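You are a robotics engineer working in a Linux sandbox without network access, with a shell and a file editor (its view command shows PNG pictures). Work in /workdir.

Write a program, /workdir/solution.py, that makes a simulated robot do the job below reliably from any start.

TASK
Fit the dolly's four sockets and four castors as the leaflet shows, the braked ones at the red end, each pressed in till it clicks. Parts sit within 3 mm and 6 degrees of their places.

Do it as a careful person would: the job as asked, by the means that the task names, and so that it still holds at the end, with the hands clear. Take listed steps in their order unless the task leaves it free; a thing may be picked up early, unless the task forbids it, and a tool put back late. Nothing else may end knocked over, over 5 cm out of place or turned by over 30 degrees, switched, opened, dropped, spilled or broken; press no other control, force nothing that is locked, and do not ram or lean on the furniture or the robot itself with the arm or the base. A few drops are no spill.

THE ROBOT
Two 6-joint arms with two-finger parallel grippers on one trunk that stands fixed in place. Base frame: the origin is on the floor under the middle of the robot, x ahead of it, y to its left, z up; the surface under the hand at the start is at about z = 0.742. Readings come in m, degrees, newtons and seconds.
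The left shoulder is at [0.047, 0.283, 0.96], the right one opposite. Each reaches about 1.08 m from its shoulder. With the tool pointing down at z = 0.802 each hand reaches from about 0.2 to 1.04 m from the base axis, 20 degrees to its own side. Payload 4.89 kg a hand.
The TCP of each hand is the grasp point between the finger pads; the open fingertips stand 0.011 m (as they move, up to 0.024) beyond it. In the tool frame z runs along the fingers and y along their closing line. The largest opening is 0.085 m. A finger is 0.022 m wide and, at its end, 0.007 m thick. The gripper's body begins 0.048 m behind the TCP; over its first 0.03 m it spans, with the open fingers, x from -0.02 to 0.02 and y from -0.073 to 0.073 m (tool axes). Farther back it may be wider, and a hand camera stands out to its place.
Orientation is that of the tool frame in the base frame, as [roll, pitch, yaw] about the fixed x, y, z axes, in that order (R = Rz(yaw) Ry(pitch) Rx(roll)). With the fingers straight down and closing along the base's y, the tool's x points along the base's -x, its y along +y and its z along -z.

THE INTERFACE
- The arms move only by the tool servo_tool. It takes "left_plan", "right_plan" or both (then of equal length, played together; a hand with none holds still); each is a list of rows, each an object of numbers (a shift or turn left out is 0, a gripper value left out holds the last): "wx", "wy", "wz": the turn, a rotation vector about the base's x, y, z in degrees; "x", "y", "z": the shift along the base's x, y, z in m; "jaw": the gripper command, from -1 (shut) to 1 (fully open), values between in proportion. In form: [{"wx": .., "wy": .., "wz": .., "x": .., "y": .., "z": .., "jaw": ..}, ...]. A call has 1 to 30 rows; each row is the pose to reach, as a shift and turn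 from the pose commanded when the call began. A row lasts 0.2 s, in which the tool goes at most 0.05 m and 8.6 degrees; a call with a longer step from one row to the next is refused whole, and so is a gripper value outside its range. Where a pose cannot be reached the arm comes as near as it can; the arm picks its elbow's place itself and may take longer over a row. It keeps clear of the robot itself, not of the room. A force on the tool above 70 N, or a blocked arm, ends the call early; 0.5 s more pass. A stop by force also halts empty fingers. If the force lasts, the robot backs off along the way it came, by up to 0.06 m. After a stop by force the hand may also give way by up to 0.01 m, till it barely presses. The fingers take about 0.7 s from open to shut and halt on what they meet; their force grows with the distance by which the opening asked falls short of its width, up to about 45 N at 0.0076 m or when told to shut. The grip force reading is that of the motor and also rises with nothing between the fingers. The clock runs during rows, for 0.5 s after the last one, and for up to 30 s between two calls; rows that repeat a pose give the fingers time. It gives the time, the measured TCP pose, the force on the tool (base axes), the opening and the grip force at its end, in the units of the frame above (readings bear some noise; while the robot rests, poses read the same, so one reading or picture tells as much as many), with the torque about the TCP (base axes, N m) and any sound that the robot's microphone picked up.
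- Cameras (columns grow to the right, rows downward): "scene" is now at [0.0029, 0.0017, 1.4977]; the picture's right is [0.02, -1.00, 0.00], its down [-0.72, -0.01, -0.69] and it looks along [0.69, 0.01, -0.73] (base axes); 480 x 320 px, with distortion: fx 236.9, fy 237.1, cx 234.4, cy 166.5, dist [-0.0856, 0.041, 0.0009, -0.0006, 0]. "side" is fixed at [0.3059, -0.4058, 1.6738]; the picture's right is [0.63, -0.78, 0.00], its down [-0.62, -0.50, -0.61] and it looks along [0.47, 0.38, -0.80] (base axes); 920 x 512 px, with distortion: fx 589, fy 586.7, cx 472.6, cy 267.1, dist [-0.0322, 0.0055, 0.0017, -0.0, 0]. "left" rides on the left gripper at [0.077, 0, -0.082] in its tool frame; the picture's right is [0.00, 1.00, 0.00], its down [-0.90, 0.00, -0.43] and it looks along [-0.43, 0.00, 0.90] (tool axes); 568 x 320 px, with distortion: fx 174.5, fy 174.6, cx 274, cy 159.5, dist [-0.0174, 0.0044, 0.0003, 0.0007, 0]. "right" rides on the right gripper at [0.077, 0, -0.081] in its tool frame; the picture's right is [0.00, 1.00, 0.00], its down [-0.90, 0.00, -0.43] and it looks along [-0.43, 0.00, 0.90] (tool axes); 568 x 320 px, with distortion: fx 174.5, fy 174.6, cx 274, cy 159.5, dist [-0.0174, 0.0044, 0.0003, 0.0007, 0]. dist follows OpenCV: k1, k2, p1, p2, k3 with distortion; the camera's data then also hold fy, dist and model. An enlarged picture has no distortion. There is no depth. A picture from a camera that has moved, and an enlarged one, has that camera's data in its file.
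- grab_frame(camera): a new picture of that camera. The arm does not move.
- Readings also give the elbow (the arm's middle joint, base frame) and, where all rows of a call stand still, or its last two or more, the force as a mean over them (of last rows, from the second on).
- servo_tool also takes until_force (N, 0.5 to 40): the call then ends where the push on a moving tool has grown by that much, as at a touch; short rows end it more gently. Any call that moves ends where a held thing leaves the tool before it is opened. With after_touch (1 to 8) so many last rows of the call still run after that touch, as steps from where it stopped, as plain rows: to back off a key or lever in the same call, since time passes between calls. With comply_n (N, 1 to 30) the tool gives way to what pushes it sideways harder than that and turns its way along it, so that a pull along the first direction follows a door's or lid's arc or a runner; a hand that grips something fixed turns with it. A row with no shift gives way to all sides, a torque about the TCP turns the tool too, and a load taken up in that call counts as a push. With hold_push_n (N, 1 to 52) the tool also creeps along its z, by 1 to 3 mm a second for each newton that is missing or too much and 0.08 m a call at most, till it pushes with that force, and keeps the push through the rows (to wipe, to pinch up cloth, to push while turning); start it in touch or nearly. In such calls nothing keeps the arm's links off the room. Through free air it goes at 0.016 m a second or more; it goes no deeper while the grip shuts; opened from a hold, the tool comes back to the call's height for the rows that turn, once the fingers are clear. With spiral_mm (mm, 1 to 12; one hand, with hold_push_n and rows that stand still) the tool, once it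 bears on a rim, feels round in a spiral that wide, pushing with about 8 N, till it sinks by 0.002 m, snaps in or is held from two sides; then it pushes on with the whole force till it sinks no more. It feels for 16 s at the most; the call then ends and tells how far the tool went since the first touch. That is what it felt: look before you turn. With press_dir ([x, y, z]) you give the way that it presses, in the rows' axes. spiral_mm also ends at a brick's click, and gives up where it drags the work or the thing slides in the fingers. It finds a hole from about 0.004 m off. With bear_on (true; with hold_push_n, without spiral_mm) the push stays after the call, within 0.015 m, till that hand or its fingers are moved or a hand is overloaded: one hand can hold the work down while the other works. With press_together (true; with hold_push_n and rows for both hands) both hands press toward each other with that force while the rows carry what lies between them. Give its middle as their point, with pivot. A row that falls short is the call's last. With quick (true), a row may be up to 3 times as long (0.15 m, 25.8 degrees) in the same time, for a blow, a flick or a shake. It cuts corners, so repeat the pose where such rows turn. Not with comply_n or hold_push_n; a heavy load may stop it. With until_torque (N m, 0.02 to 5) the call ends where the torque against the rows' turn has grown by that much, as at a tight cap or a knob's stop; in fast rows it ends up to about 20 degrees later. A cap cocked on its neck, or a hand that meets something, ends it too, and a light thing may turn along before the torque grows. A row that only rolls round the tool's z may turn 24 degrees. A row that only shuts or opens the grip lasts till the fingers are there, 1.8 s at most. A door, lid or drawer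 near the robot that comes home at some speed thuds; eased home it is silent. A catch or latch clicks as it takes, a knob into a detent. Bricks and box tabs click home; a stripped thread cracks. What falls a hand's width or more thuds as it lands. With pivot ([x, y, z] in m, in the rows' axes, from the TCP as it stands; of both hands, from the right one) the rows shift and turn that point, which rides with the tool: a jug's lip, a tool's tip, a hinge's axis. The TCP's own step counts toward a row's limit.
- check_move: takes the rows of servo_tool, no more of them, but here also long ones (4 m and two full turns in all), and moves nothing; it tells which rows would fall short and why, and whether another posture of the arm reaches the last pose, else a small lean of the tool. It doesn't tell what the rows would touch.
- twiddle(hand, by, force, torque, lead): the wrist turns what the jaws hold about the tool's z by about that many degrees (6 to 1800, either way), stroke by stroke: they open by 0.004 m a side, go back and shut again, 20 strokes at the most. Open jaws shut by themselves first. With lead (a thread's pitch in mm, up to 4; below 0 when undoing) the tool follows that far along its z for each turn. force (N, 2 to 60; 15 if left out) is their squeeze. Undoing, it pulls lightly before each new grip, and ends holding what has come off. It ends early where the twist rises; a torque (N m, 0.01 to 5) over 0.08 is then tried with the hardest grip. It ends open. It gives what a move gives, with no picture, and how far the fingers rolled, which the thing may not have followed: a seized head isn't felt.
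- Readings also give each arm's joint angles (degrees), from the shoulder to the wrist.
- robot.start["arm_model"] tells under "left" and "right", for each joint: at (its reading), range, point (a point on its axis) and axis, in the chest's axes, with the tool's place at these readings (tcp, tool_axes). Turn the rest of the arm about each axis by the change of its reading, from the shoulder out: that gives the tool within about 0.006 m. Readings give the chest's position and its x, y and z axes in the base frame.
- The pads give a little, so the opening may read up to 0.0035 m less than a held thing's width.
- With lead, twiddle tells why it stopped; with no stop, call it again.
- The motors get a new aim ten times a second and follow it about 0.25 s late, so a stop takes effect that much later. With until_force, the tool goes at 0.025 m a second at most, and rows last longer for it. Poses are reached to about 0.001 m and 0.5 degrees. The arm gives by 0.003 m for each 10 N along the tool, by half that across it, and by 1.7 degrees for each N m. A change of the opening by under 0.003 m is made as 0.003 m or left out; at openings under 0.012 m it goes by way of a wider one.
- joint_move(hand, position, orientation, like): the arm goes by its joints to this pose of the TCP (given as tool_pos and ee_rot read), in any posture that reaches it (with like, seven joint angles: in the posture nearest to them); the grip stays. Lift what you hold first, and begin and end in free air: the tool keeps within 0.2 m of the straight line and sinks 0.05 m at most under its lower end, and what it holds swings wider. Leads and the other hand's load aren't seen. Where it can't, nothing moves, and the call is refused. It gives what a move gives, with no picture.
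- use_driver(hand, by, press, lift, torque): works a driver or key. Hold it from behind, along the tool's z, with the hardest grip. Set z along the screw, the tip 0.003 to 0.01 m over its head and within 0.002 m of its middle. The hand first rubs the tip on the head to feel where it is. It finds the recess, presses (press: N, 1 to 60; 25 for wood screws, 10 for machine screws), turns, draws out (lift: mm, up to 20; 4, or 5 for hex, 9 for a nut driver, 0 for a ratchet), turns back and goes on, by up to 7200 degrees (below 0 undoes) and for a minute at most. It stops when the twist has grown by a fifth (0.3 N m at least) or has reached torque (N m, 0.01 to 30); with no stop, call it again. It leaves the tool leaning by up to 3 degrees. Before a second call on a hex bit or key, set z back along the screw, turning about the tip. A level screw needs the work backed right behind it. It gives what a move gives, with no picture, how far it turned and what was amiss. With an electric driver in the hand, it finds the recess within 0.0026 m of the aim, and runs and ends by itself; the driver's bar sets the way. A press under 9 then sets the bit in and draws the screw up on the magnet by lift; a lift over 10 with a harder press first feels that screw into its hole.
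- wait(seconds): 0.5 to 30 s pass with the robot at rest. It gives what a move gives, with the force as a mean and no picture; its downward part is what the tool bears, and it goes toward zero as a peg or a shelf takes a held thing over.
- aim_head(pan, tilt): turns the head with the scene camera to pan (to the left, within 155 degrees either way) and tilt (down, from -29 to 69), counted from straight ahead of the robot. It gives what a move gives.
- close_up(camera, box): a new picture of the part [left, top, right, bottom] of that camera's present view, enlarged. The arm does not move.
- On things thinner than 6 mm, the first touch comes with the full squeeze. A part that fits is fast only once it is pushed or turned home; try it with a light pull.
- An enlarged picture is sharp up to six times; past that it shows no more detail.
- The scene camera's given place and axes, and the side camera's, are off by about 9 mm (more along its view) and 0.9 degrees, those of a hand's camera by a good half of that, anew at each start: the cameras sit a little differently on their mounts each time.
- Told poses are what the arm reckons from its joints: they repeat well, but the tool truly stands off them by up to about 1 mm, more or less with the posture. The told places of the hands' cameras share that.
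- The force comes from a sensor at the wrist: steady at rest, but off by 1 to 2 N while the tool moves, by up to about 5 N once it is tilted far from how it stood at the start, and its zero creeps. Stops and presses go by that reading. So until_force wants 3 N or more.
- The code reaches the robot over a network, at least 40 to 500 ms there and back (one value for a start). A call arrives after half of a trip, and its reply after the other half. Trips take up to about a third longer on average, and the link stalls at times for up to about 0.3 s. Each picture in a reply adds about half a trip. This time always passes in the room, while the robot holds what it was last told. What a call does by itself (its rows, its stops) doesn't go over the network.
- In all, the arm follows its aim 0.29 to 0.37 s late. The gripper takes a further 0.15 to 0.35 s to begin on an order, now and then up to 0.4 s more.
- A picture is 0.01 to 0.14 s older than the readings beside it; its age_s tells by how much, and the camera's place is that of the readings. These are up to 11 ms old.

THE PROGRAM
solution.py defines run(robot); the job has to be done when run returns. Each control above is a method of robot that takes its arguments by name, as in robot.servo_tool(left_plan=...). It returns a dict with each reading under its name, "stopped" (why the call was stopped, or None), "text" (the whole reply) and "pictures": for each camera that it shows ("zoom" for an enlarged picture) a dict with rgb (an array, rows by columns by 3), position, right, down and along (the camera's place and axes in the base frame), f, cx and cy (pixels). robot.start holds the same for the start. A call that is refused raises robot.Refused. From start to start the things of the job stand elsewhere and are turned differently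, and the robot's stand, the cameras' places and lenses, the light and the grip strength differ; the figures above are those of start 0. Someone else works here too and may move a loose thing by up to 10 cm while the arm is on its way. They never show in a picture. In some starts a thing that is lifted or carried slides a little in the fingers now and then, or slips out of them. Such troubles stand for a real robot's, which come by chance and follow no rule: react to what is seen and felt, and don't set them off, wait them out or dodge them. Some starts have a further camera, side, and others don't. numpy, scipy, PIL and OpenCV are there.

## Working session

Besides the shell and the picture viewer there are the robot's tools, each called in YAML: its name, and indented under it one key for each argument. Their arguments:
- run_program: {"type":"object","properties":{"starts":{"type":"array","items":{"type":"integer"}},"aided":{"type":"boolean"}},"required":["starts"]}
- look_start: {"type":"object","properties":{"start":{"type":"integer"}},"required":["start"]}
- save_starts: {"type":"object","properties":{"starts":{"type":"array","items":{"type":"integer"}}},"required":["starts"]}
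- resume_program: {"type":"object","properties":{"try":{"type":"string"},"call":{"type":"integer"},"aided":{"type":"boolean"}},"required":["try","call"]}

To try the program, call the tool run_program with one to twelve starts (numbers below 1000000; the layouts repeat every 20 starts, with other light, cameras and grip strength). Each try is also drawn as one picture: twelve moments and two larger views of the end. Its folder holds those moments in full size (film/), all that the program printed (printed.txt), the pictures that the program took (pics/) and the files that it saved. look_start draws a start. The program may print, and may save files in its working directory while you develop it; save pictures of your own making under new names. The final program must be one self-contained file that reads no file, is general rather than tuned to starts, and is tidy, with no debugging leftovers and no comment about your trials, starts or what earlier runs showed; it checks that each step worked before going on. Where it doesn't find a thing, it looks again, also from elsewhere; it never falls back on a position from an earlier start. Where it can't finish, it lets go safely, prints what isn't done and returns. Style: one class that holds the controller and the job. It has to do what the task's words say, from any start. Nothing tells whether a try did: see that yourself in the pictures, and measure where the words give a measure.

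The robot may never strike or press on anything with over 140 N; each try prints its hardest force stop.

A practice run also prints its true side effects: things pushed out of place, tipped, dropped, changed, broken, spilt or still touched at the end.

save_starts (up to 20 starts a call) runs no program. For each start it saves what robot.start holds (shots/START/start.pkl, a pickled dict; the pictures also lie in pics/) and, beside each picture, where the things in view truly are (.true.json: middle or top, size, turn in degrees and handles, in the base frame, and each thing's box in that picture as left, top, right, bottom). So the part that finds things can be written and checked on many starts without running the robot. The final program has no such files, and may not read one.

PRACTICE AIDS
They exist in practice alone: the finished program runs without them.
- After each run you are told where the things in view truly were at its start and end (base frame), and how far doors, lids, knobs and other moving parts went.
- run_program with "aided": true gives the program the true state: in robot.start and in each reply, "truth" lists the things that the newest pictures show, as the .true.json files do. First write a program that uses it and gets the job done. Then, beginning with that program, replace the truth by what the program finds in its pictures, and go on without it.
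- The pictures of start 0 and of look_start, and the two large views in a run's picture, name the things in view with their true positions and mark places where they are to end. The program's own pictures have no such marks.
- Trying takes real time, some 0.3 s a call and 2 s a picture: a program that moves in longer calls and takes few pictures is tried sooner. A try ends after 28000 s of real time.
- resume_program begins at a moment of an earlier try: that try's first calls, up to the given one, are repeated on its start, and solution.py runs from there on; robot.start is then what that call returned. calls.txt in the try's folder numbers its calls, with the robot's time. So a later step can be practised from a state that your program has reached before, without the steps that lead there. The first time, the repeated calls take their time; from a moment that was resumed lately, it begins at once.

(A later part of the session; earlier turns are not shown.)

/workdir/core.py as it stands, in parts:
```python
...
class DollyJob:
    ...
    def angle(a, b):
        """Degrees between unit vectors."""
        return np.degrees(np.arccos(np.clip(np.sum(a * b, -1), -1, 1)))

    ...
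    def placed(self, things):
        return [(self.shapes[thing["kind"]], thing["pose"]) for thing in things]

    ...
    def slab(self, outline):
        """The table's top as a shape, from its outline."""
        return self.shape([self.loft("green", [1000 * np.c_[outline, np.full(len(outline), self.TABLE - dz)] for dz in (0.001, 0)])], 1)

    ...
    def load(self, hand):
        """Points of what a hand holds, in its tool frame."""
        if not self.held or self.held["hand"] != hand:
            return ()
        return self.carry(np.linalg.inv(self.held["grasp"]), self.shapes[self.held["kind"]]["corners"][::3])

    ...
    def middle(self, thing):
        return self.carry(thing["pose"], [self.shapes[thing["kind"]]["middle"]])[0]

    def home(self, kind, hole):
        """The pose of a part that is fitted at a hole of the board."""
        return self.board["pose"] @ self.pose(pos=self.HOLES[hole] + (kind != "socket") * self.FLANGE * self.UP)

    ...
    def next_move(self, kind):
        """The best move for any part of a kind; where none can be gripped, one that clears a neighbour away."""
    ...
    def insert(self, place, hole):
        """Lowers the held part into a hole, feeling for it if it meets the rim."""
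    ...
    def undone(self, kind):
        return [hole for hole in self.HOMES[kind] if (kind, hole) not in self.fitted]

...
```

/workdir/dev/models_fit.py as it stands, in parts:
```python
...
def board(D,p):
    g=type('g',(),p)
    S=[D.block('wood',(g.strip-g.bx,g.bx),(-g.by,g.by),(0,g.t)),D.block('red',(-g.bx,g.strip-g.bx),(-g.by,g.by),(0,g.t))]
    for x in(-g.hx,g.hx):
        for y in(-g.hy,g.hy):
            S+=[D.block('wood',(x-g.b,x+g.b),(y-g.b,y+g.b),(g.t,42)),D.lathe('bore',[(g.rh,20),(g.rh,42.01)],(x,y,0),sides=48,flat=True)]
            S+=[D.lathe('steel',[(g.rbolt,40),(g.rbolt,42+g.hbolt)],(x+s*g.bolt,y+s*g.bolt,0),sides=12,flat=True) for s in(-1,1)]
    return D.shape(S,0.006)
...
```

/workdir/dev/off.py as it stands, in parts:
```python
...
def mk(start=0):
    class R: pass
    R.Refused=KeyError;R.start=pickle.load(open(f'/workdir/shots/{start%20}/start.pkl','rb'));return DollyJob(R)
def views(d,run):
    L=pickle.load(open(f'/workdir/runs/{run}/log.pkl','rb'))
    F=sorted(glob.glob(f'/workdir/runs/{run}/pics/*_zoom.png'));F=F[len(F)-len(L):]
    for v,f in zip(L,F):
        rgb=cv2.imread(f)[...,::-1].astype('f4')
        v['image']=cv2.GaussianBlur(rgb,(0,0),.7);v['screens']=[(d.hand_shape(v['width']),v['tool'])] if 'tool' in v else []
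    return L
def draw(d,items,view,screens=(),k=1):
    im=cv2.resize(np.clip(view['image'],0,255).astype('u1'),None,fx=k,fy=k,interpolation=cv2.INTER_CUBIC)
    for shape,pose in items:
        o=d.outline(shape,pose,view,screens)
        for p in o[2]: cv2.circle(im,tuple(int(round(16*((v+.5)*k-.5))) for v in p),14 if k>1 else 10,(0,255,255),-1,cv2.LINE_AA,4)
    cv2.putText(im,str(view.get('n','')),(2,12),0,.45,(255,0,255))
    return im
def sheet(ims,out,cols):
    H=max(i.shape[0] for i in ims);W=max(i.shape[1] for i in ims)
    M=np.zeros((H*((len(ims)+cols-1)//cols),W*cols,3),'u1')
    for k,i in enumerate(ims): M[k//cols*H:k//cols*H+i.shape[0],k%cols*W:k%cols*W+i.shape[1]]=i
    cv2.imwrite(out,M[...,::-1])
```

```bash
cd /workdir/dev; cat p60_plan.py p70_job.py zz_run.py
```

```text
    # ------------------------------------------------------------------ choosing grasps

    def grip_lines(self, kind):
        """Where a part can be pinched: middle (mm), closing axis, width (mm), and depths behind the fingertips (mm) with their costs."""
        x, y, z = np.eye(3)
        if kind == "socket":
            return [((0, 0, 4), y, 28, {7: 0, 11: 0.4, 3.5: 2}), ((0, 0, -15), y, 17.8, {9: 1, 5: 1.5}),
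                    ((0, 0, -8), z, 32, {9: 2, 4: 3})]
        return ([((8, 0, 28), y, 28, {20: 0, 12: 0.5, 5: 2})]
                + [(1000 * self.AXLE, self.about(1, turn) @ x, 50, {12: 0.3 + abs(turn) / 40, 6.5: 0.6 + abs(turn) / 40})
                   for turn in range(-45, 46, 15)]
                + [((0, 0, -9), self.about(2, turn) @ x, 10, {8: 5, 4: 6}) for turn in range(0, 180, 30)])

    def grasp_table(self, kind):
        """Tool poses in a part's frame at which the hand itself stays clear of it, each with those alike by symmetry."""
        shape, rows = self.shapes[kind], []
        spins = self.pose(self.about(2, np.arange(0, 360, 15 if kind == "socket" else 360)))
        for middle, axis, width, depths in self.grip_lines(kind):
            width = width / 1000
            start = self.frame(axis, self.unit(np.cross(axis, [0, 1e-6, 1] if axis[2] == 0 else [0, 1, 0])))
            rots = start @ self.about(1, np.arange(0, 360, 15))
            if kind != "socket" or axis[2]:
                rots = rots[:1] if kind == "socket" else rots
                rots = np.concatenate([rots, rots @ self.about(2, 180)])
            for depth, cost in depths.items():
                poses = self.backed(self.pose(rots, np.array(middle) / 1000), self.fingertips(width) - depth / 1000)
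                free = np.ones(len(poses), bool)
                for spare, back in ((0.0005, 0), (0.003, 0.012), (0.003, 0.025), (0.003, 0.04)):
                    centres, radii = self.hand_balls(width + 2 * spare)
                    gaps = self.distance(shape, self.carry(self.backed(poses, back), centres)) - radii
                    free &= np.all(gaps > np.where(radii > 0.01, 0.002, 0), 1)
                rows += [(spins @ pose, width, cost) for pose in poses[free]]
        poses, widths, costs = map(np.array, zip(*rows))
        firm = (kind != "socket") & (widths == 0.028) & (poses[:, 0, 2, 2] < -0.8)
        return {"poses": poses, "width": widths, "cost": costs, "firm": firm}

    def effort(self, hand, poses):
        """How awkward tool poses are for an arm; infinite where it can't get there and away again."""
        tilt = self.angle(-poses[..., :3, 2], self.UP)
        able = (tilt < 62) & self.reachable(hand, poses, 2) & self.reachable(hand, self.raised(poses, 0.055), 1)
        return np.where(able, (tilt / 42) ** 2 + 0.6 * ~self.reachable(hand, poses, 12), np.inf)

    def access(self, kind, places, reliefs):
        """For each place of a part, hand and grasp: the cost of gripping it there, the tool's pose and the opening."""
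        table = self.grasps[kind]
        tools = places[:, None, None] @ table["poses"]
        costs = np.full((len(self.SIDE),) + tools.shape[:3], np.inf)
        openings = np.zeros(costs.shape)
        for number, hand in enumerate(self.SIDE):
            for width in np.unique(table["width"]):
                index = np.array(np.nonzero((tools[..., 2, 2] < -0.45) & (table["width"] == width)[:, None]))
                effort = self.effort(hand, tools[tuple(index)])
                index, effort = index[:, effort < np.inf], effort[effort < np.inf]
                for relief, (_, spare, extra) in zip(reliefs[::-1], self.FITS[::-1]):
                    for opening, back in ((width, 0), *((width + 2 * spare, back) for back in (0, 0.015, 0.04, 0.07))):
                        free = self.clearance(hand, self.backed(tools[tuple(index)], back), opening, relief) > 0
                        index, effort = index[:, free], effort[free]
                    costs[number][tuple(index)], openings[number][tuple(index)] = effort + extra, width + 2 * spare
        best = costs.argmin(3)[..., None]
        tools = np.take_along_axis(tools[None], best[..., None, None], 3)[:, :, :, 0]
        return [values.swapaxes(0, 1) for values in (costs.min(3), tools, np.take_along_axis(openings, best, 3)[..., 0])]

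    def free_holes(self, thing):
        """The holes that are ready to take a part of this kind and hold no other."""
        castor = thing["kind"] != "socket"
        taken = [self.hole_of(other) for other in self.others(thing)
                 if other["kind"] in self.PARTS and (other["kind"] != "socket") == castor]
        return [hole for hole in range(len(self.HOLES)) if hole not in taken and (not castor or ("socket", hole) in self.fitted)]

    def resting_places(self, kind, heights):
        """Poses in which a part can be laid down on bare parts of the table."""
        cells = np.moveaxis(np.indices(heights.shape), 0, -1) * self.CELL + self.AREA[0]
        bare = (heights < self.TABLE + 0.002) & (self.on_worktop(cells) > 0.01)
        room = np.minimum(cv2.distanceTransform(np.uint8(bare), cv2.DIST_L2, 5) * self.CELL, 0.11)
        yaws = self.about(2, np.arange(0, 360, 30))
        if kind == "socket":
            rots = np.concatenate([yaws[:1], yaws @ self.about(1, 78)])
        else:
            rots = np.concatenate([yaws @ self.about(0, side) for side in (-90, 90)])
        shape, places = self.shapes[kind], []
        for anchor in ((0.55, 0), (0.62, 0.25), (0.62, -0.25)):
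            spot = cells.reshape(-1, 2)[np.argmax(room - 0.15 * np.linalg.norm(cells - anchor, axis=-1))]
            places.append(self.pose(rots, np.c_[spot - (rots @ shape["middle"])[:, :2],
                                                self.TABLE - (shape["corners"] @ rots[:, 2].T).min(0)]))
        return np.concatenate(places)

    def plan(self, thing, detours, aside=False):
        """The first move on the cheapest way of a part to a home, with or without setting it down in between.

        With aside, the move only takes it to a bare place on the table."""
        kind, table, heights = thing["kind"], self.grasps[thing["kind"]], self.heights(thing)
        reliefs = [self.relief(heights, margin, 0.001 + margin / 5) for margin, _, _ in self.FITS]
        holes = [] if aside else [hole for hole in self.free_holes(thing) if hole in self.HOMES[kind]]
        places, homes = [self.raised(self.home(kind, hole), self.LET_GO[kind]) for hole in holes], len(holes)
        extra = [-1.5 * (hole == self.hole_of(thing)) for hole in holes]
        if detours:
            for hole in self.free_holes(thing) if kind != "socket" and not aside else []:
                for yaw in range(-165, 166, 30):
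                    places.append(self.home(kind, hole) @ self.pose(self.about(2, yaw)))
                    holes.append(hole)
                    extra.append(self.REGRASP + abs(yaw) / 400 + 1.5 * (hole not in self.HOMES[kind]))
            for place in self.resting_places(kind, heights):
                places.append(place)
                holes.append(None)
                extra.append(self.REGRASP + 1)
        costs, tools, openings = self.access(kind, np.array([thing["pose"]] + places), reliefs)
        taking, giving = costs + table["cost"], costs[1:] + np.reshape(extra, (-1, 1, 1))
        giving[:homes] += (kind != "socket") * ~table["firm"] * (self.REGRASP + 4)
        onward = np.where((np.arange(len(places)) < homes) | aside, 0, np.inf)
        for _ in range(3 if detours and not aside else 0):
            onward[homes:] = (taking[1 + homes:] + (giving + onward[:, None, None]).min(0)).min((1, 2))
        total = taking[0] + giving + onward[:, None, None]
        if not np.isfinite(total).any():
            return {"cost": np.inf}
        place, hand, grasp = np.unravel_index(total.argmin(), total.shape)
        return {"cost": total.min(), "thing": thing, "hand": list(self.SIDE)[hand], "number": grasp,
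                "grasp": np.linalg.solve(thing["pose"], tools[0, hand, grasp]), "opening": openings[0, hand, grasp],
                "place": places[place], "place grasp": np.linalg.solve(places[place], tools[1 + place, hand, grasp]),
                "release": openings[1 + place, hand, grasp], "hole": holes[place], "last": place < homes}

    def next_move(self, kind):
        """The best move for any part of a kind; where none can be gripped, one that clears a neighbour away."""
        parts = self.loose(kind)
        neighbours = [other for name in self.PARTS for other in self.loose(name)
                      if any(0 < np.linalg.norm(self.middle(other) - self.middle(part)) < 0.13 for part in parts)]
        for things, detours, aside, limit in ((parts, False, False, 5), (parts, True, False, np.inf),
                                              (parts, True, True, np.inf), (neighbours, True, True, np.inf)):
            move = min((self.plan(thing, detours, aside) for thing in things), key=lambda move: move["cost"], default=None)
            if move and move["cost"] < limit:
                return move
        raise RuntimeError(f"no {kind} part can be gripped")

    # ------------------------------------------------------------------ handling the parts

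    def confirm(self, hand, thing, spread):
        """Looks whether a part still is where it was, and corrects its pose a little."""
        view = self.close_up(hand, self.middle(thing), 0.06)
        pose, edges = self.fit(self.shapes[thing["kind"]], thing["pose"], [view], spread, screens=self.placed(self.others(thing)))
        if edges < 0.38:
            raise RuntimeError(f"a {thing['kind']} part is no longer where it was")
        thing["pose"] = pose

    def take(self, move):
        """Grips a part where it lies."""
        hand, thing, table = move["hand"], move["thing"], self.grasps[move["thing"]["kind"]]
        self.travel(hand, self.backed(thing["pose"] @ move["grasp"], 0.07), move["opening"])
        self.confirm(hand, thing, [0.0007, 0.0007, 0.0003, 0.5, 0.5, 1])
        grip = thing["pose"] @ move["grasp"]
        self.slide(hand, self.backed(grip, 0.045))
        if self.slide(hand, grip, 7) and self.apart(self.tool(hand), grip)[0] > 0.003:
            self.slide(hand, self.backed(self.tool(hand), 0.05))
            table["cost"][move["number"]] += 1.5
            raise RuntimeError("the fingers met something on the way to a part")
        self.grip(hand, 0)
        if abs(self.width(hand) - table["width"][move["number"]]) > 0.004:
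            self.release(hand, move["opening"])
            table["cost"][move["number"]] += 1.5
            raise RuntimeError("the fingers did not close on the part as they should")
        offset = np.linalg.solve(grip, self.tool(hand))[:3, 3] * [1, 0, 1]
        self.things = self.others(thing)
        self.held = {"hand": hand, "kind": thing["kind"], "grasp": move["place grasp"] @ self.pose(pos=offset), "width": self.width(hand)}

    def release(self, hand, opening):
        self.grip(hand, opening)
        self.held = None
        self.slide(hand, self.backed(self.tool(hand), 0.06))

    def held_pose(self):
        return self.tool(self.held["hand"]) @ np.linalg.inv(self.held["grasp"])

    def check_hold(self):
        if self.width(self.held["hand"]) < min(self.held["width"] / 2, 0.008):
            self.held = None
            raise RuntimeError("the part has slipped out of the fingers")

    def measure_hold(self, view, screens):
        """Finds how the part sits in the fingers now."""
        self.check_hold()
        shape, tool, pose = self.shapes[self.held["kind"]], self.tool(self.held["hand"]), self.held_pose()
        best, edges = self.fit(shape, pose, [view], [7e-4, 7e-4, 7e-4, 1, 1.5, 1], screens=screens, axes=tool[:3, :3])
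        for drop in (0, 0.005, 0.01):
            for turn in (0, -8, 8):
                start = self.raised(tool @ self.pose(self.about(1, turn)) @ np.linalg.inv(self.held["grasp"]), -drop)
                slid, more = self.fit(shape, start, [view], [0.003, 7e-4, 0.003, 2, 8, 2], screens=screens, axes=tool[:3, :3])
                if more - 0.06 > edges:
                    best, edges = slid, more - 0.06
        self.held["grasp"] = np.linalg.solve(best, tool)
        return edges

    def hover(self, place, hole):
        """Brings the held part over a place, and looks how it sits and where the hole is. Gives the place as seen."""
        hand, kind = self.held["hand"], self.held["kind"]
        on_board = np.linalg.solve(self.board["pose"], place)
        for _ in range(3):
            aim = self.raised(place @ self.held["grasp"], 0.05)
            self.travel(hand, aim)
            view = self.close_up(hand, place[:3, 3] + 0.04 * self.UP, 0.065)
            if self.measure_hold(view, []) < 0.3:
                raise RuntimeError("the part does not show in the fingers as it should")
            if hole is not None:
                view["screens"].append((self.shapes[kind], self.held_pose()))
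                if not self.settle(self.board, [view], (5, 3, 2, 1, 0.7)):
                    raise RuntimeError("the board is no longer where it was")
                place = self.board["pose"] @ on_board
            distance, angle = self.apart(aim, self.raised(place @ self.held["grasp"], 0.05))
            if distance < 0.005 and angle < 4:
                break
        return place

    def lay_down(self, place, opening):
        """Sets the held part on the table. Gives where its middle is."""
        hand, kind = self.held["hand"], self.held["kind"]
        aim = place @ self.held["grasp"]
        self.slide(hand, self.raised(aim, 0.02))
        self.slide(hand, self.raised(aim, -0.0015), 3)
        middle = self.middle({"kind": kind, "pose": self.held_pose()})
        self.release(hand, opening)
        return middle

    def insert(self, place, hole):
        """Lowers the held part into a hole, feeling for it if it meets the rim."""
        hand, kind = self.held["hand"], self.held["kind"]
        for _ in range(3):
            place = self.hover(place, hole)
            aim, shank = place @ self.held["grasp"], self.SHANK[kind] - self.LET_GO[kind]
            self.slide(hand, self.raised(aim, shank + 0.012))
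            self.slide(hand, self.raised(aim, shank + 0.008))
            self.slide(hand, self.raised(aim, 0 if kind == "socket" else -0.006), 5)
            if (self.tool(hand) - aim)[2, 3] > shank - 0.009:
                self.call("servo_tool", **{hand + "_plan": [{}] * 3}, hold_push_n=9, spiral_mm=5, press_dir=[0, 0, -1])
            self.check_hold()
            if self.clicked or (self.tool(hand) - aim)[2, 3] < shank - 0.009:
                return
            self.slide(hand, self.raised(self.tool(hand), 0.03))
        raise RuntimeError("the part does not go into its hole")

    def twist(self, place):
        """Turns the held castor in its socket. Tells whether the hand was free to do that."""
        hand = self.held["hand"]
        aim = place @ self.held["grasp"]
        way = self.swing(hand, self.tool(hand), aim)
        way[:, :3, 3] += place[:3, 3] - (way @ np.linalg.inv(self.held["grasp"]))[:, :3, 3]
        tilts = self.angle((way @ np.linalg.inv(self.held["grasp"]))[:, :3, 2], self.UP)
        if tilts.max() > 6 or self.clearance(hand, way, self.width(hand), self.relief(self.heights(), 0.002, 0)).min() < 0:
            return False
        self.follow(hand, self.raised(way, 0.002))
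        self.slide(hand, self.raised(self.tool(hand), -0.008), 5)
        return True

    def press(self, hand):
        """Pushes straight down, ever harder, till a click is heard, and takes the push off again."""
        start, pushed = self.tool(hand)[2, 3], 0.0
        while not self.clicked and self.force(hand)[2] < 56 and pushed < 0.055:
            step = float(np.clip((60 - self.force(hand)[2]) / 7000, 0.002, 0.008))
            if self.call("servo_tool", **{hand + "_plan": [{"z": -step / 2}, {"z": -step}, {"z": -step}]})["stopped"]:
                return
            pushed += step
        back = float(np.clip(self.tool(hand)[2, 3] - start + pushed, 0, 0.05))
        self.call("servo_tool", **{hand + "_plan": [{"z": back / 2}, {"z": back}, {"z": back}]})

    def press_on(self, thing):
        """Presses a part that stands in its hole with the shut fingertips."""
        kind, hole = thing["kind"], self.hole_of(thing)
        crown = self.FLANGE * self.UP if kind == "socket" else self.AXLE + self.WHEEL * self.UP
        tilts = np.repeat([0, -12, 12, -25, 25, -38, 38], 12)
        rots = self.about(2, np.tile(np.arange(0, 360, 30), 7)) @ self.about(1, tilts) @ self.DOWN
        edges = np.c_[-np.sign(rots[:, 2, 0]) * (tilts != 0) * 0.009, 0 * tilts, np.full(len(tilts), self.fingertips(0))]
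        offsets = -np.einsum("nij,nj->ni", rots, edges)
        offsets[:, :2] += (kind == "socket") * edges[:, :1] * rots[:, :2, 0]
        poses = self.pose(rots, self.carry(self.home(kind, hole), [crown]) + offsets)
        relief = self.relief(self.heights(thing), 0.004, 0.002)
        costs = np.array([2 * self.effort(hand, poses) + np.where(self.clearance(hand, poses, 0, relief) > 0, 0, np.inf)
                          + np.nan_to_num(np.abs(self.joints(hand, poses) - self.joints(hand, self.tool(hand))).max(1)) / 300
                          for hand in self.SIDE])
        if not np.isfinite(costs).any():
            raise RuntimeError("the part is out of reach for pressing")
        number, best = np.unravel_index(costs.argmin(), costs.shape)
        hand, before = list(self.SIDE)[number], thing["pose"]
        self.travel(hand, self.raised(poses[best], 0.055), 0)
        self.confirm(hand, thing, [0.001, 0.001, 0.003, 1, 1, 1])
        aim = self.pose(pos=(thing["pose"] - before)[:3, 3] * [0.5, 0.5, 0]) @ poses[best]
        self.slide(hand, self.raised(aim, 0.022))
        if self.slide(hand, self.raised(aim, -0.004), 5):
            self.press(hand)
        self.slide(hand, self.raised(aim, 0.05))

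    def carry_out(self, move):
        """Takes a part to its next place, and presses it home if that is its last."""
        hand, thing, hole = move["hand"], move["thing"], move["hole"]
        kind, from_hole = thing["kind"], self.hole_of(thing)
        self.clicked = False
        self.take(move)
        if hole is None or hole != from_hole or not self.twist(self.pose(move["place"][:3, :3], self.held_pose()[:3, 3])):
            self.slide(hand, self.raised(self.tool(hand), 0.045))
            self.check_hold()
            if hole is None:
                middle = self.lay_down(self.hover(move["place"], None), move["release"])
                if not self.examine(middle, [kind]):
                    raise RuntimeError("the part is not where it was laid")
                return
            self.insert(move["place"], hole)
        firm = move["last"] and self.grasps[kind]["firm"][move["number"]]
        if firm:
            self.press(hand)
        thing["pose"] = self.pose(move["place"][:3, :3], self.home(kind, hole)[:3, 3] + 0.001 * self.UP)
        self.things.append(thing)
        self.release(hand, move["release"])
        if move["last"] and not self.clicked:
            self.press_on(thing)
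        if self.clicked:
            thing["fitted"] = True
            self.fitted[kind, hole] = thing
        elif move["last"]:
            raise RuntimeError("the part did not click")

    def put_down(self):
        """Lays whatever is held on a bare part of the table."""
        hand, kind = self.held["hand"], self.held["kind"]
        self.slide(hand, self.raised(self.tool(hand), 0.03))
        self.check_hold()
        heights = self.heights()
        places = self.resting_places(kind, heights)
        if kind == "socket":
            places = (places[:, None] @ self.pose(self.about(2, np.arange(0, 360, 15)))).reshape(-1, 4, 4)
        poses, opening = places @ self.held["grasp"], self.width(hand) + 0.016
        sunk = np.maximum(-self.clearance(hand, poses, opening, self.relief(heights, 0.003, 0.002)), 0)
        best = np.argmin(self.effort(hand, poses) + 500 * sunk)
        place = self.raised(places[best], min(sunk[best], 0.02))
        self.travel(hand, self.raised(place @ self.held["grasp"], 0.05))
        self.lay_down(place, opening)

    # ------------------------------------------------------------------ the job

    def undone(self, kind):
        return [hole for hole in self.HOMES[kind] if (kind, hole) not in self.fitted]

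    def assemble(self):
        """The leaflet's steps in their order: the sockets, the braked castors, the plain castors."""
        for kind in self.PARTS:
            for _ in range(6 * self.PARTS[kind]):
                if not self.undone(kind):
                    break
                if not self.loose(kind):
                    raise RuntimeError(f"a {kind} part was not found")
                standing = [thing for thing in self.loose("socket") if self.hole_of(thing) is not None]
                self.carry_out(self.next_move(kind))

    def run(self):
        for attempt in range(self.SETBACKS):
            try:
                if self.held:
                    self.put_down()
                self.survey(attempt)
                self.assemble()
                break
            except (RuntimeError, self.robot.Refused) as setback:
                print(f"Looking again: {setback}.")
        for hand in self.SIDE:
            self.rest(hand)
        for kind in self.PARTS:
            if self.undone(kind):
                print(f"Not done: {len(self.undone(kind))} {kind} part(s) not fitted.")


def run(robot):
    DollyJob(robot).run()
```

```bash
cd /workdir; cat build.sh; cat dev/dbg.py; cat dev/off.py; cat tmp/t3.py; ls tmp | head -80
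```

```text
#!/bin/bash
# build.sh [extra dev files]  -> solution.py
cd /workdir/dev; cat p[0-9][0-9]_*.py > ../core.py; cat ../core.py "$@" > ../solution.py

import pickle, time, traceback
np.set_printoptions(precision=4, suppress=True, linewidth=170)
class Dbg(DollyJob):
    n = 0
    def __init__(self, robot):
        self.log = []; self.truth = robot.start.get('truth')
        if not all(h in robot.start.get('pictures', {}) for h in ('left', 'right', 'scene')):
            st = dict(robot.grab_frame(camera='scene')); pics = dict(st['pictures'])
            for h in ('left', 'right'): pics.update(robot.grab_frame(camera=h)['pictures'])
            st.update(robot.wait(seconds=0.5)); st['pictures'] = pics
            class Shim:
                start = st
                def __getattr__(s, k): return getattr(robot, k)
            super().__init__(Shim())
        else: super().__init__(robot)
    def call(self, control, **k):
        r = super().call(control, **k); self.n += 1
        if r.get('truth'): self.truth = r['truth']
        extra = [l for l in r['text'].split('\n') if not l.startswith(('stop', 't:', 'left_', 'right_', 'chest', 'head pan', 'left joints', 'right joints'))]
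        if control in ('servo_tool', 'wait') and (extra or r.get('stopped')): print('   [%d]' % self.n, (r.get('stopped') or '')[:75], extra)
        return r
    def close_up(self, hand, point, radius):
        v = super().close_up(hand, point, radius); v['n'] = self.n
        self.log.append(dict({k: x for k, x in v.items() if k not in ('image', 'screens', 'odds')}, point=np.array(point), mount=self.mount[hand].copy(), truth=self.truth))
        return v
    def save(self): pickle.dump(self.log, open('log.pkl', 'wb'))
    def st(self, h, tag=''):
        r = self.reading
        print(' ', self.n, tag, np.array(r[h + '_tool_pos']), 'F', np.round(r[h + '_contact_force']).astype(int), 'M', np.round(r[h + '_ft_torque'], 1), 'w', r[h + '_grip_width'])
    def tr(self, name, p):
        c = [t for t in self.truth if name in t['name']]
        t = min(c, key=lambda t: np.linalg.norm(np.array(t['centre']) - p)); return t['centre'], t['yaw'], t['tilt']
import numpy as np, cv2, pickle, glob, sys, time, json
from scipy.spatial.transform import Rotation
sys.path.insert(0,'/workdir')
np.set_printoptions(precision=4,suppress=True,linewidth=170)
from core import DollyJob
def mk(start=0):
    class R: pass
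    R.Refused=KeyError;R.start=pickle.load(open(f'/workdir/shots/{start%20}/start.pkl','rb'));return DollyJob(R)
def views(d,run):
    L=pickle.load(open(f'/workdir/runs/{run}/log.pkl','rb'))
    F=sorted(glob.glob(f'/workdir/runs/{run}/pics/*_zoom.png'));F=F[len(F)-len(L):]
    for v,f in zip(L,F):
        rgb=cv2.imread(f)[...,::-1].astype('f4')
        v['image']=cv2.GaussianBlur(rgb,(0,0),.7);v['screens']=[(d.hand_shape(v['width']),v['tool'])] if 'tool' in v else []
    return L
def draw(d,items,view,screens=(),k=1):
    im=cv2.resize(np.clip(view['image'],0,255).astype('u1'),None,fx=k,fy=k,interpolation=cv2.INTER_CUBIC)
    for shape,pose in items:
        o=d.outline(shape,pose,view,screens)
        for p in o[2]: cv2.circle(im,tuple(int(round(16*((v+.5)*k-.5))) for v in p),14 if k>1 else 10,(0,255,255),-1,cv2.LINE_AA,4)
    cv2.putText(im,str(view.get('n','')),(2,12),0,.45,(255,0,255))
    return im
def sheet(ims,out,cols):
    H=max(i.shape[0] for i in ims);W=max(i.shape[1] for i in ims)
    M=np.zeros((H*((len(ims)+cols-1)//cols),W*cols,3),'u1')
    for k,i in enumerate(ims): M[k//cols*H:k//cols*H+i.shape[0],k%cols*W:k%cols*W+i.shape[1]]=i
    cv2.imwrite(out,M[...,::-1])
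import sys; sys.path.insert(0,'/workdir/dev')
from off import *
KIND={'dolly board':'board','castor holder':'rack','socket holder':'pegs','dolly leaflet':'leaflet','castor socket':'socket','braked castor':'braked','plain castor':'plain'}
rng=np.random.default_rng(1)
for s in map(int,sys.argv[1:]):
    t0=time.time();d=mk(s);print('init',time.time()-t0,{k:g['poses'].shape for k,g in d.grasps.items()})
    V=views(d,glob.glob(f'runs/*_start{s}')[-1][5:]);ALL=V[0]['all'];t0=time.time()
    S=[v for v in V if v['tag']=='survey']
    d.furnish(S)
    for v in V: d.mount[v['camera']]=v['mount']
    d.furnish(S);print(d.worktop['corners'][:len(d.worktop['corners'])//2,:2].round(2).tolist())
    for th in d.things:
        ok='';P=th['pose'];k=th['kind'];t=[t for t in ALL if KIND[t['name']]==k]
        print(s,k,ok,P[:2,3],round(np.degrees(np.arctan2(P[1,0],P[0,0])),1),t and (t[0]['centre'][:2],t[0]['yaw']))
    C=np.array([t['centre'] for t in ALL if KIND[t['name']] in d.PARTS])
    sp=d.spots(S,*d.AREA,.004);print([(int(np.argmin(np.linalg.norm(C-p,axis=1))),int(1000*np.linalg.norm(C-p,axis=1).min())) for p in sp],round(time.time()-t0))
    S=[v for v in V if v['tag']=='part']
    for i in range(0,len(S),3):
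        vs=S[i:i+3];t=vs[0]['part'];c=np.array(t['centre']);t0=time.time()
        sp=d.spots(vs,c-.045,c+.045,.003);p=min(sp,key=lambda q:np.linalg.norm(q-c))
        r=d.find_part(list(d.PARTS),p,vs);P=r['pose']
        print(' ',KIND[t['name']],r['kind'],int(1000*np.linalg.norm(p-c)),'tilt',t['tilt'],round(d.angle(P[:3,2],d.UP)),np.round(1000*(d.middle(r)-c),1),round(time.time()-t0,1))
        d.things.append(r)
    pickle.dump(d.things,open(f'tmp/things{s}.pkl','wb'))
a.png
b.png
m0.png
m1.png
mount0.pkl
px.pkl
reach.py
t.py
t1.py
t2.py
t3.py
t4.py
t5.py
things104.pkl
things110.pkl
things116.pkl
things119.pkl
```

View /workdir/start0/pics/000_side.png

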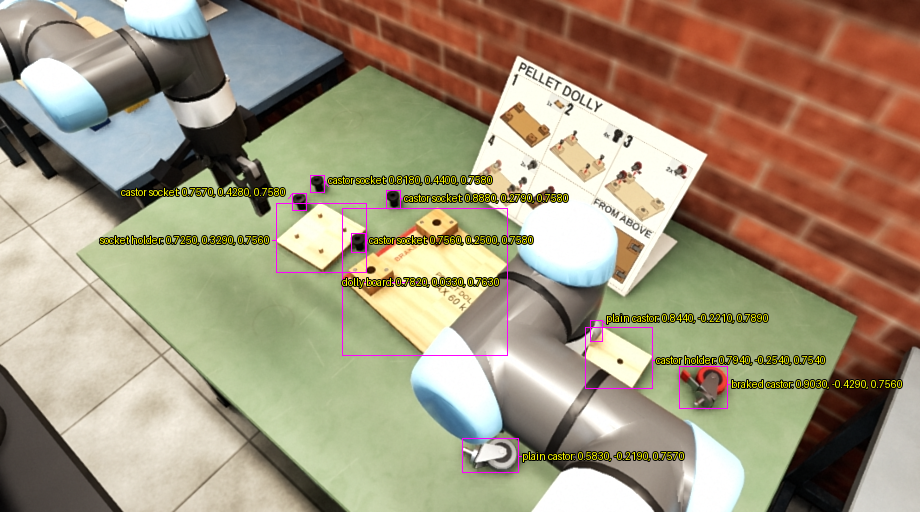

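```bash
cd /workdir; cat > tmp/p1.py <<'E'
import sys; sys.path.insert(0,'/workdir/dev')
from off import *
for s in map(int,sys.argv[1:]):
    t0=time.time();d=mk(s);print('init',round(time.time()-t0,1),{k:g['poses'].shape for k,g in d.grasps.items()})
    d.things=pickle.load(open(f'tmp/things{s}.pkl','rb'));d.board=d.things[0];d.surveyed=True
    bx,by=d.board['pose'][:2,3]
    d.worktop=d.slab(cv2.boxPoints(((bx+.05,by),(.84,1.3),0)))
    for kind in d.PARTS:
        for it in range(12):
            if not d.undone(kind):break
            t0=time.time();m=d.next_move(kind);th=m['thing'];tb=d.grasps[th['kind']]
            T=th['pose']@m['grasp'];T2=m['place']@m['place grasp']
            print(s,th['kind'],d.middle(th),'tilt',round(d.angle(th['pose'][:3,2],d.UP)),m['hand'],'cost',round(m['cost'],1),'w',tb['width'][m['number']],'op',round(m['opening'],3),round(m['release'],3),'tool tilt',round(d.angle(-T[:3,2],d.UP)),round(d.angle(-T2[:3,2],d.UP)),'hole',m['hole'],m['last'],tb['firm'][m['number']],round(time.time()-t0,1))
            th['pose']=m['place']
            if m['last']: th['fitted']=True;th['pose']=d.home(th['kind'],m['hole']);d.fitted[th['kind'],m['hole']]=th
E
python3 tmp/p1.py 104 110 116 119
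```

```text
init 0.3 {'socket': (106, 24, 4, 4), 'braked': (384, 1, 4, 4), 'plain': (480, 1, 4, 4)}
104 socket [0.9238 0.2571 0.7724] tilt 0 left cost 0.0 w 0.028 op 0.05 0.05 tool tilt 0 0 hole 2 True False 1.3
104 socket [0.8747 0.1866 0.7734] tilt 0 left cost 0.0 w 0.028 op 0.05 0.05 tool tilt 0 0 hole 3 True False 0.8
104 socket [0.6828 0.1966 0.7582] tilt 0 left cost 0.3 w 0.028 op 0.05 0.05 tool tilt 15 15 hole 0 True False 0.5
104 socket [0.6918 0.3135 0.7579] tilt 0 right cost 0.3 w 0.028 op 0.05 0.05 tool tilt 15 15 hole 1 True False 0.2
104 braked [ 0.7582 -0.4542  0.7576] tilt 90 right cost 9.3 w 0.05 op 0.072 0.072 tool tilt 45 45 hole 0 False False 3.2
104 braked [0.9434 0.0937 0.8159] tilt 0 left cost 0.8 w 0.028 op 0.05 0.05 tool tilt 15 15 hole 0 True True 0.4
104 braked [ 0.7252 -0.2237  0.7574] tilt 90 left cost 21.1 w 0.05 op 0.055 0.072 tool tilt 4 0 hole None False False 1.5
104 braked [0.572 0.    0.758] tilt 90 right cost 9.8 w 0.05 op 0.072 0.072 tool tilt 45 45 hole 1 False False 1.4
104 braked [ 0.9487 -0.0851  0.8159] tilt 0 right cost 1.4 w 0.028 op 0.05 0.05 tool tilt 15 15 hole 1 True True 0.2
104 plain [ 0.5873 -0.2537  0.7582] tilt 92 right cost 7.6 w 0.05 op 0.072 0.072 tool tilt 48 45 hole 2 False False 3.2
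104 plain [0.6962 0.062  0.8159] tilt 0 left cost -1.0 w 0.028 op 0.05 0.05 tool tilt 0 0 hole 2 True True 0.4Traceback (most recent call last):
  File "/workdir/tmp/p1.py", line 11, in <module>
    t0=time.time();m=d.next_move(kind);th=m['thing'];tb=d.grasps[th['kind']]
                     ~~~~~~~~~~~^^^^^^
  File "/workdir/core.py", line 1073, in next_move
    raise RuntimeError(f"no {kind} part can be gripped")
RuntimeError: no plain part can be gripped
```

```bash
cd /workdir; python3 tmp/p1.py 110 116 119 2>&1 | cut -c1-170; python3 - <<'E'
import sys; sys.path.insert(0,'/workdir/dev')
from off import *
d=mk(104);d.things=pickle.load(open('tmp/things104.pkl','rb'))
for t in d.things: print(t['kind'],d.middle(t),t['pose'][:3,2],t['pose'][:3,0])
V=views(d,'014_start104')
S=[v for v in V if v['tag']=='part']
for v in V: d.mount[v['camera']]=v['mount']
ims=[]
for i in range(0,len(S),3):
    if 'plain' in S[i]['part']['name']:
        ims+=[draw(d,[],v) for v in S[i:i+3]]
sheet(ims,'tmp/a.png',3)
E
```

```text
init 0.3 {'socket': (106, 24, 4, 4), 'braked': (384, 1, 4, 4), 'plain': (480, 1, 4, 4)}
110 socket [0.5929 0.2234 0.7576] tilt 0 left cost 0.0 w 0.028 op 0.05 0.05 tool tilt 0 0 hole 0 True False 1.6
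110 socket [0.7248 0.3313 0.758 ] tilt 0 left cost 0.0 w 0.028 op 0.05 0.05 tool tilt 0 0 hole 1 True False 1.0
110 socket [0.649  0.3423 0.7578] tilt 0 left cost 0.0 w 0.028 op 0.05 0.05 tool tilt 0 0 hole 2 True False 0.6
110 socket [0.7763 0.1533 0.7537] tilt 78 left cost 10.9 w 0.032 op 0.048 0.054 tool tilt 12 12 hole None False False 1.2
110 socket [0.486  0.148  0.7539] tilt 78 left cost 1.8 w 0.028 op 0.05 0.05 tool tilt 33 45 hole 3 True False 0.2
110 braked [ 0.7603 -0.4769  0.791 ] tilt 1 right cost 0.5 w 0.028 op 0.05 0.05 tool tilt 1 0 hole 0 True True 0.4
110 braked [ 0.7783 -0.289   0.7568] tilt 91 right cost 9.2 w 0.05 op 0.066 0.072 tool tilt 30 61 hole 1 False False 1.6
110 braked [ 0.5354 -0.0103  0.8159] tilt 0 left cost -1.0 w 0.028 op 0.05 0.05 tool tilt 0 0 hole 1 True True 0.2
110 plain [ 0.832  -0.339   0.7769] tilt 20 right cost 0.6 w 0.028 op 0.05 0.05 tool tilt 5 15 hole 2 True True 0.4
110 plain [ 0.4987 -0.3168  0.7581] tilt 93 left cost 7.8 w 0.05 op 0.072 0.072 tool tilt 33 60 hole 3 False False 1.3
110 plain [0.7628 0.0916 0.8159] tilt 0 left cost -1.0 w 0.028 op 0.05 0.05 tool tilt 0 0 hole 3 True True 0.2
init 0.2 {'socket': (106, 24, 4, 4), 'braked': (384, 1, 4, 4), 'plain': (480, 1, 4, 4)}
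116 socket [0.6944 0.2837 0.7579] tilt 0 left cost 0.0 w 0.028 op 0.05 0.05 tool tilt 0 0 hole 0 True False 1.2
116 socket [0.8693 0.2115 0.7729] tilt 0 left cost 0.0 w 0.028 op 0.05 0.05 tool tilt 0 0 hole 1 True False 0.8
116 socket [0.771  0.1204 0.7535] tilt 78 left cost 1.8 w 0.028 op 0.05 0.05 tool tilt 33 45 hole 3 True False 0.4
Traceback (most recent call last):
  File "/workdir/tmp/p1.py", line 11, in <module>
    t0=time.time();m=d.next_move(kind);th=m['thing'];tb=d.grasps[th['kind']]
                     ~~~~~~~~~~~^^^^^^
  File "/workdir/core.py", line 1073, in next_move
    raise RuntimeError(f"no {kind} part can be gripped")
RuntimeError: no socket part can be gripped
board [ 0.8383 -0.0115  0.7638] [-0.0002  0.      1.    ] [-0.9983 -0.0578 -0.0002]
leaflet [1.1472 0.0373 0.8745] [ 0. -0.  1.] [ 0.9989 -0.0462 -0.    ]
rack [ 0.8636 -0.2783  0.754 ] [-0. -0.  1.] [ 0.1645 -0.9864 -0.    ]
pegs [0.8822 0.2311 0.756 ] [-0. -0.  1.] [-0.2471 -0.969  -0.    ]
braked [ 0.7252 -0.2237  0.7574] [ 0.1465  0.9892 -0.0061] [-0.9865  0.1456 -0.0749]
braked [ 0.7582 -0.4542  0.7576] [-0.9842 -0.1768 -0.0049] [ 0.1767 -0.9818 -0.0691]
plain [ 0.9041 -0.1606  0.7587] [0.9164 0.3967 0.0525] [ 0.3983 -0.8916 -0.2155]
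plain [ 0.5873 -0.2537  0.7582] [ 0.8589  0.5104 -0.0435] [-0.5116  0.8588 -0.0264]
socket [0.6918 0.3135 0.7579] [ 0.0014 -0.0013  1.    ] [ 0.6963 -0.7177 -0.0019]
socket [0.9238 0.2571 0.7724] [ 0.0007 -0.0002  1.    ] [-0.9798 -0.2     0.0007]
socket [0.6828 0.1966 0.7582] [ 0.0008 -0.0052  1.    ] [ 0.1777 -0.9841 -0.0052]
socket [0.8747 0.1866 0.7734] [-0.0012 -0.0013  1.    ] [-0.8584 -0.513  -0.0017]
```

View /workdir/tmp/a.png

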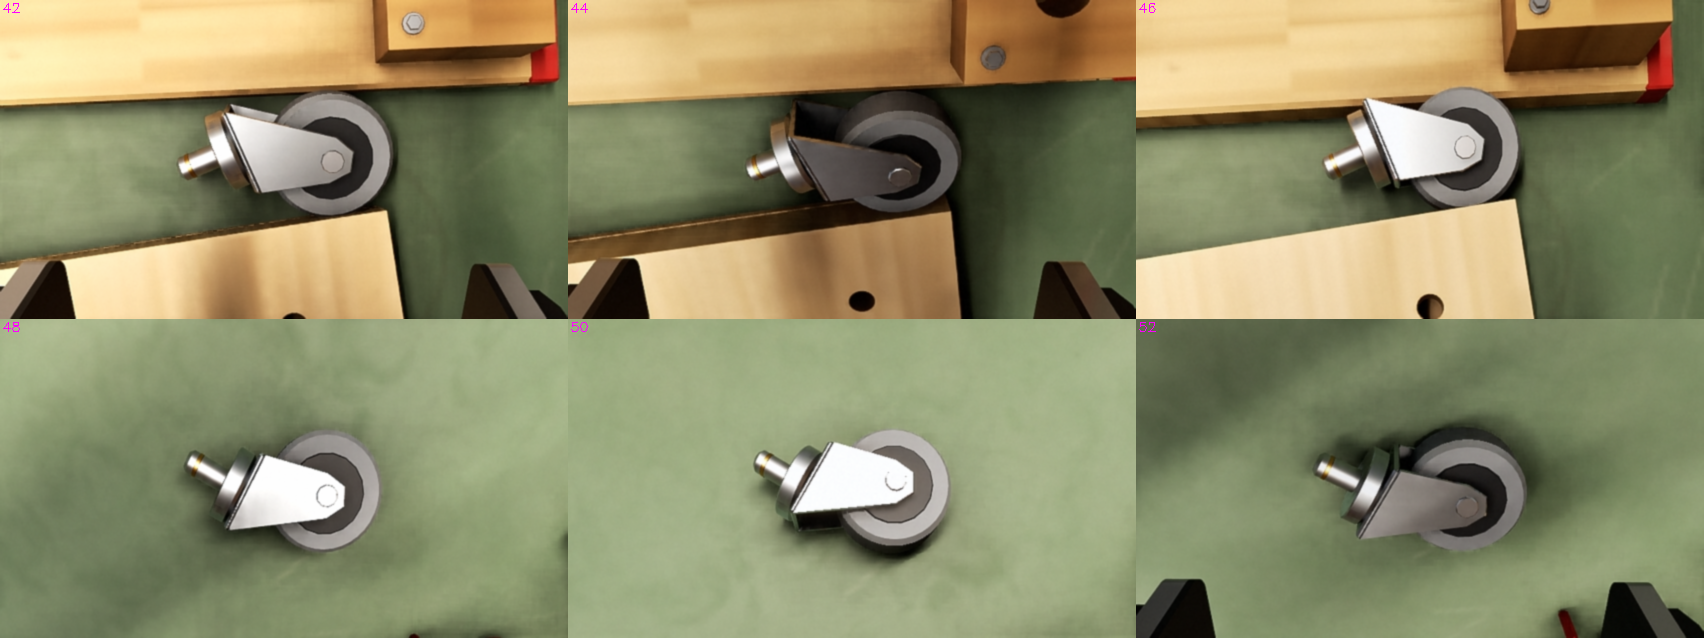

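```bash
cd /workdir; rm tmp/a.png; python3 - <<'E'
import sys; sys.path.insert(0,'/workdir/dev')
from off import *
d=mk(116);d.things=pickle.load(open('tmp/things116.pkl','rb'))
for t in d.things: print(t['kind'],d.middle(t),t['pose'][:3,2],t['pose'][:3,0])
V=views(d,'014_start116')
S=[v for v in V if v['tag']=='part']
for v in V: d.mount[v['camera']]=v['mount']
ims=[]
for i in range(0,len(S),3):
    if 'socket' in S[i]['part']['name'] and S[i]['part']['tilt']>30:
        ims+=[draw(d,d.placed(d.things),v) for v in S[i:i+3]]
sheet(ims,'tmp/a.png',3)
E
```

```text
board [ 0.8042 -0.0558  0.7637] [-0. -0.  1.] [0.9321 0.3622 0.    ]
leaflet [ 1.1512 -0.094   0.8745] [0. 0. 1.] [ 0.9975 -0.0701 -0.    ]
rack [ 0.8856 -0.3786  0.754 ] [-0.  0.  1.] [-0.2457 -0.9693 -0.    ]
pegs [0.8253 0.2621 0.756 ] [-0. -0.  1.] [ 0.9652 -0.2614  0.    ]
braked [ 0.8412 -0.3435  0.7909] [-0.0137 -0.0468  0.9988] [-0.2467 -0.9679 -0.0487]
braked [ 0.9082 -0.5123  0.7575] [ 0.9971 -0.0736 -0.0182] [ 0.0724  0.9955 -0.0619]
plain [ 0.9442 -0.3659  0.7909] [0.0286 0.2859 0.9578] [-0.243  -0.9275  0.2841]
plain [ 0.6241 -0.3265  0.758 ] [-0.7558  0.6538 -0.0365] [-0.6534 -0.7566 -0.0234]
socket [0.6944 0.2837 0.7579] [ 0.001  -0.0004  1.    ] [-0.9961  0.0881  0.001 ]
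socket [0.8414 0.4015 0.7574] [ 0.0059  0.0028 -1.    ] [-0.9102 -0.4141 -0.0066]
socket [0.771  0.1204 0.7535] [0.0349 0.9785 0.2032] [-0.0123  0.2037 -0.979 ]
socket [0.8693 0.2115 0.7729] [ 0.0017 -0.0021  1.    ] [ 0.1912 -0.9816 -0.0024]
```

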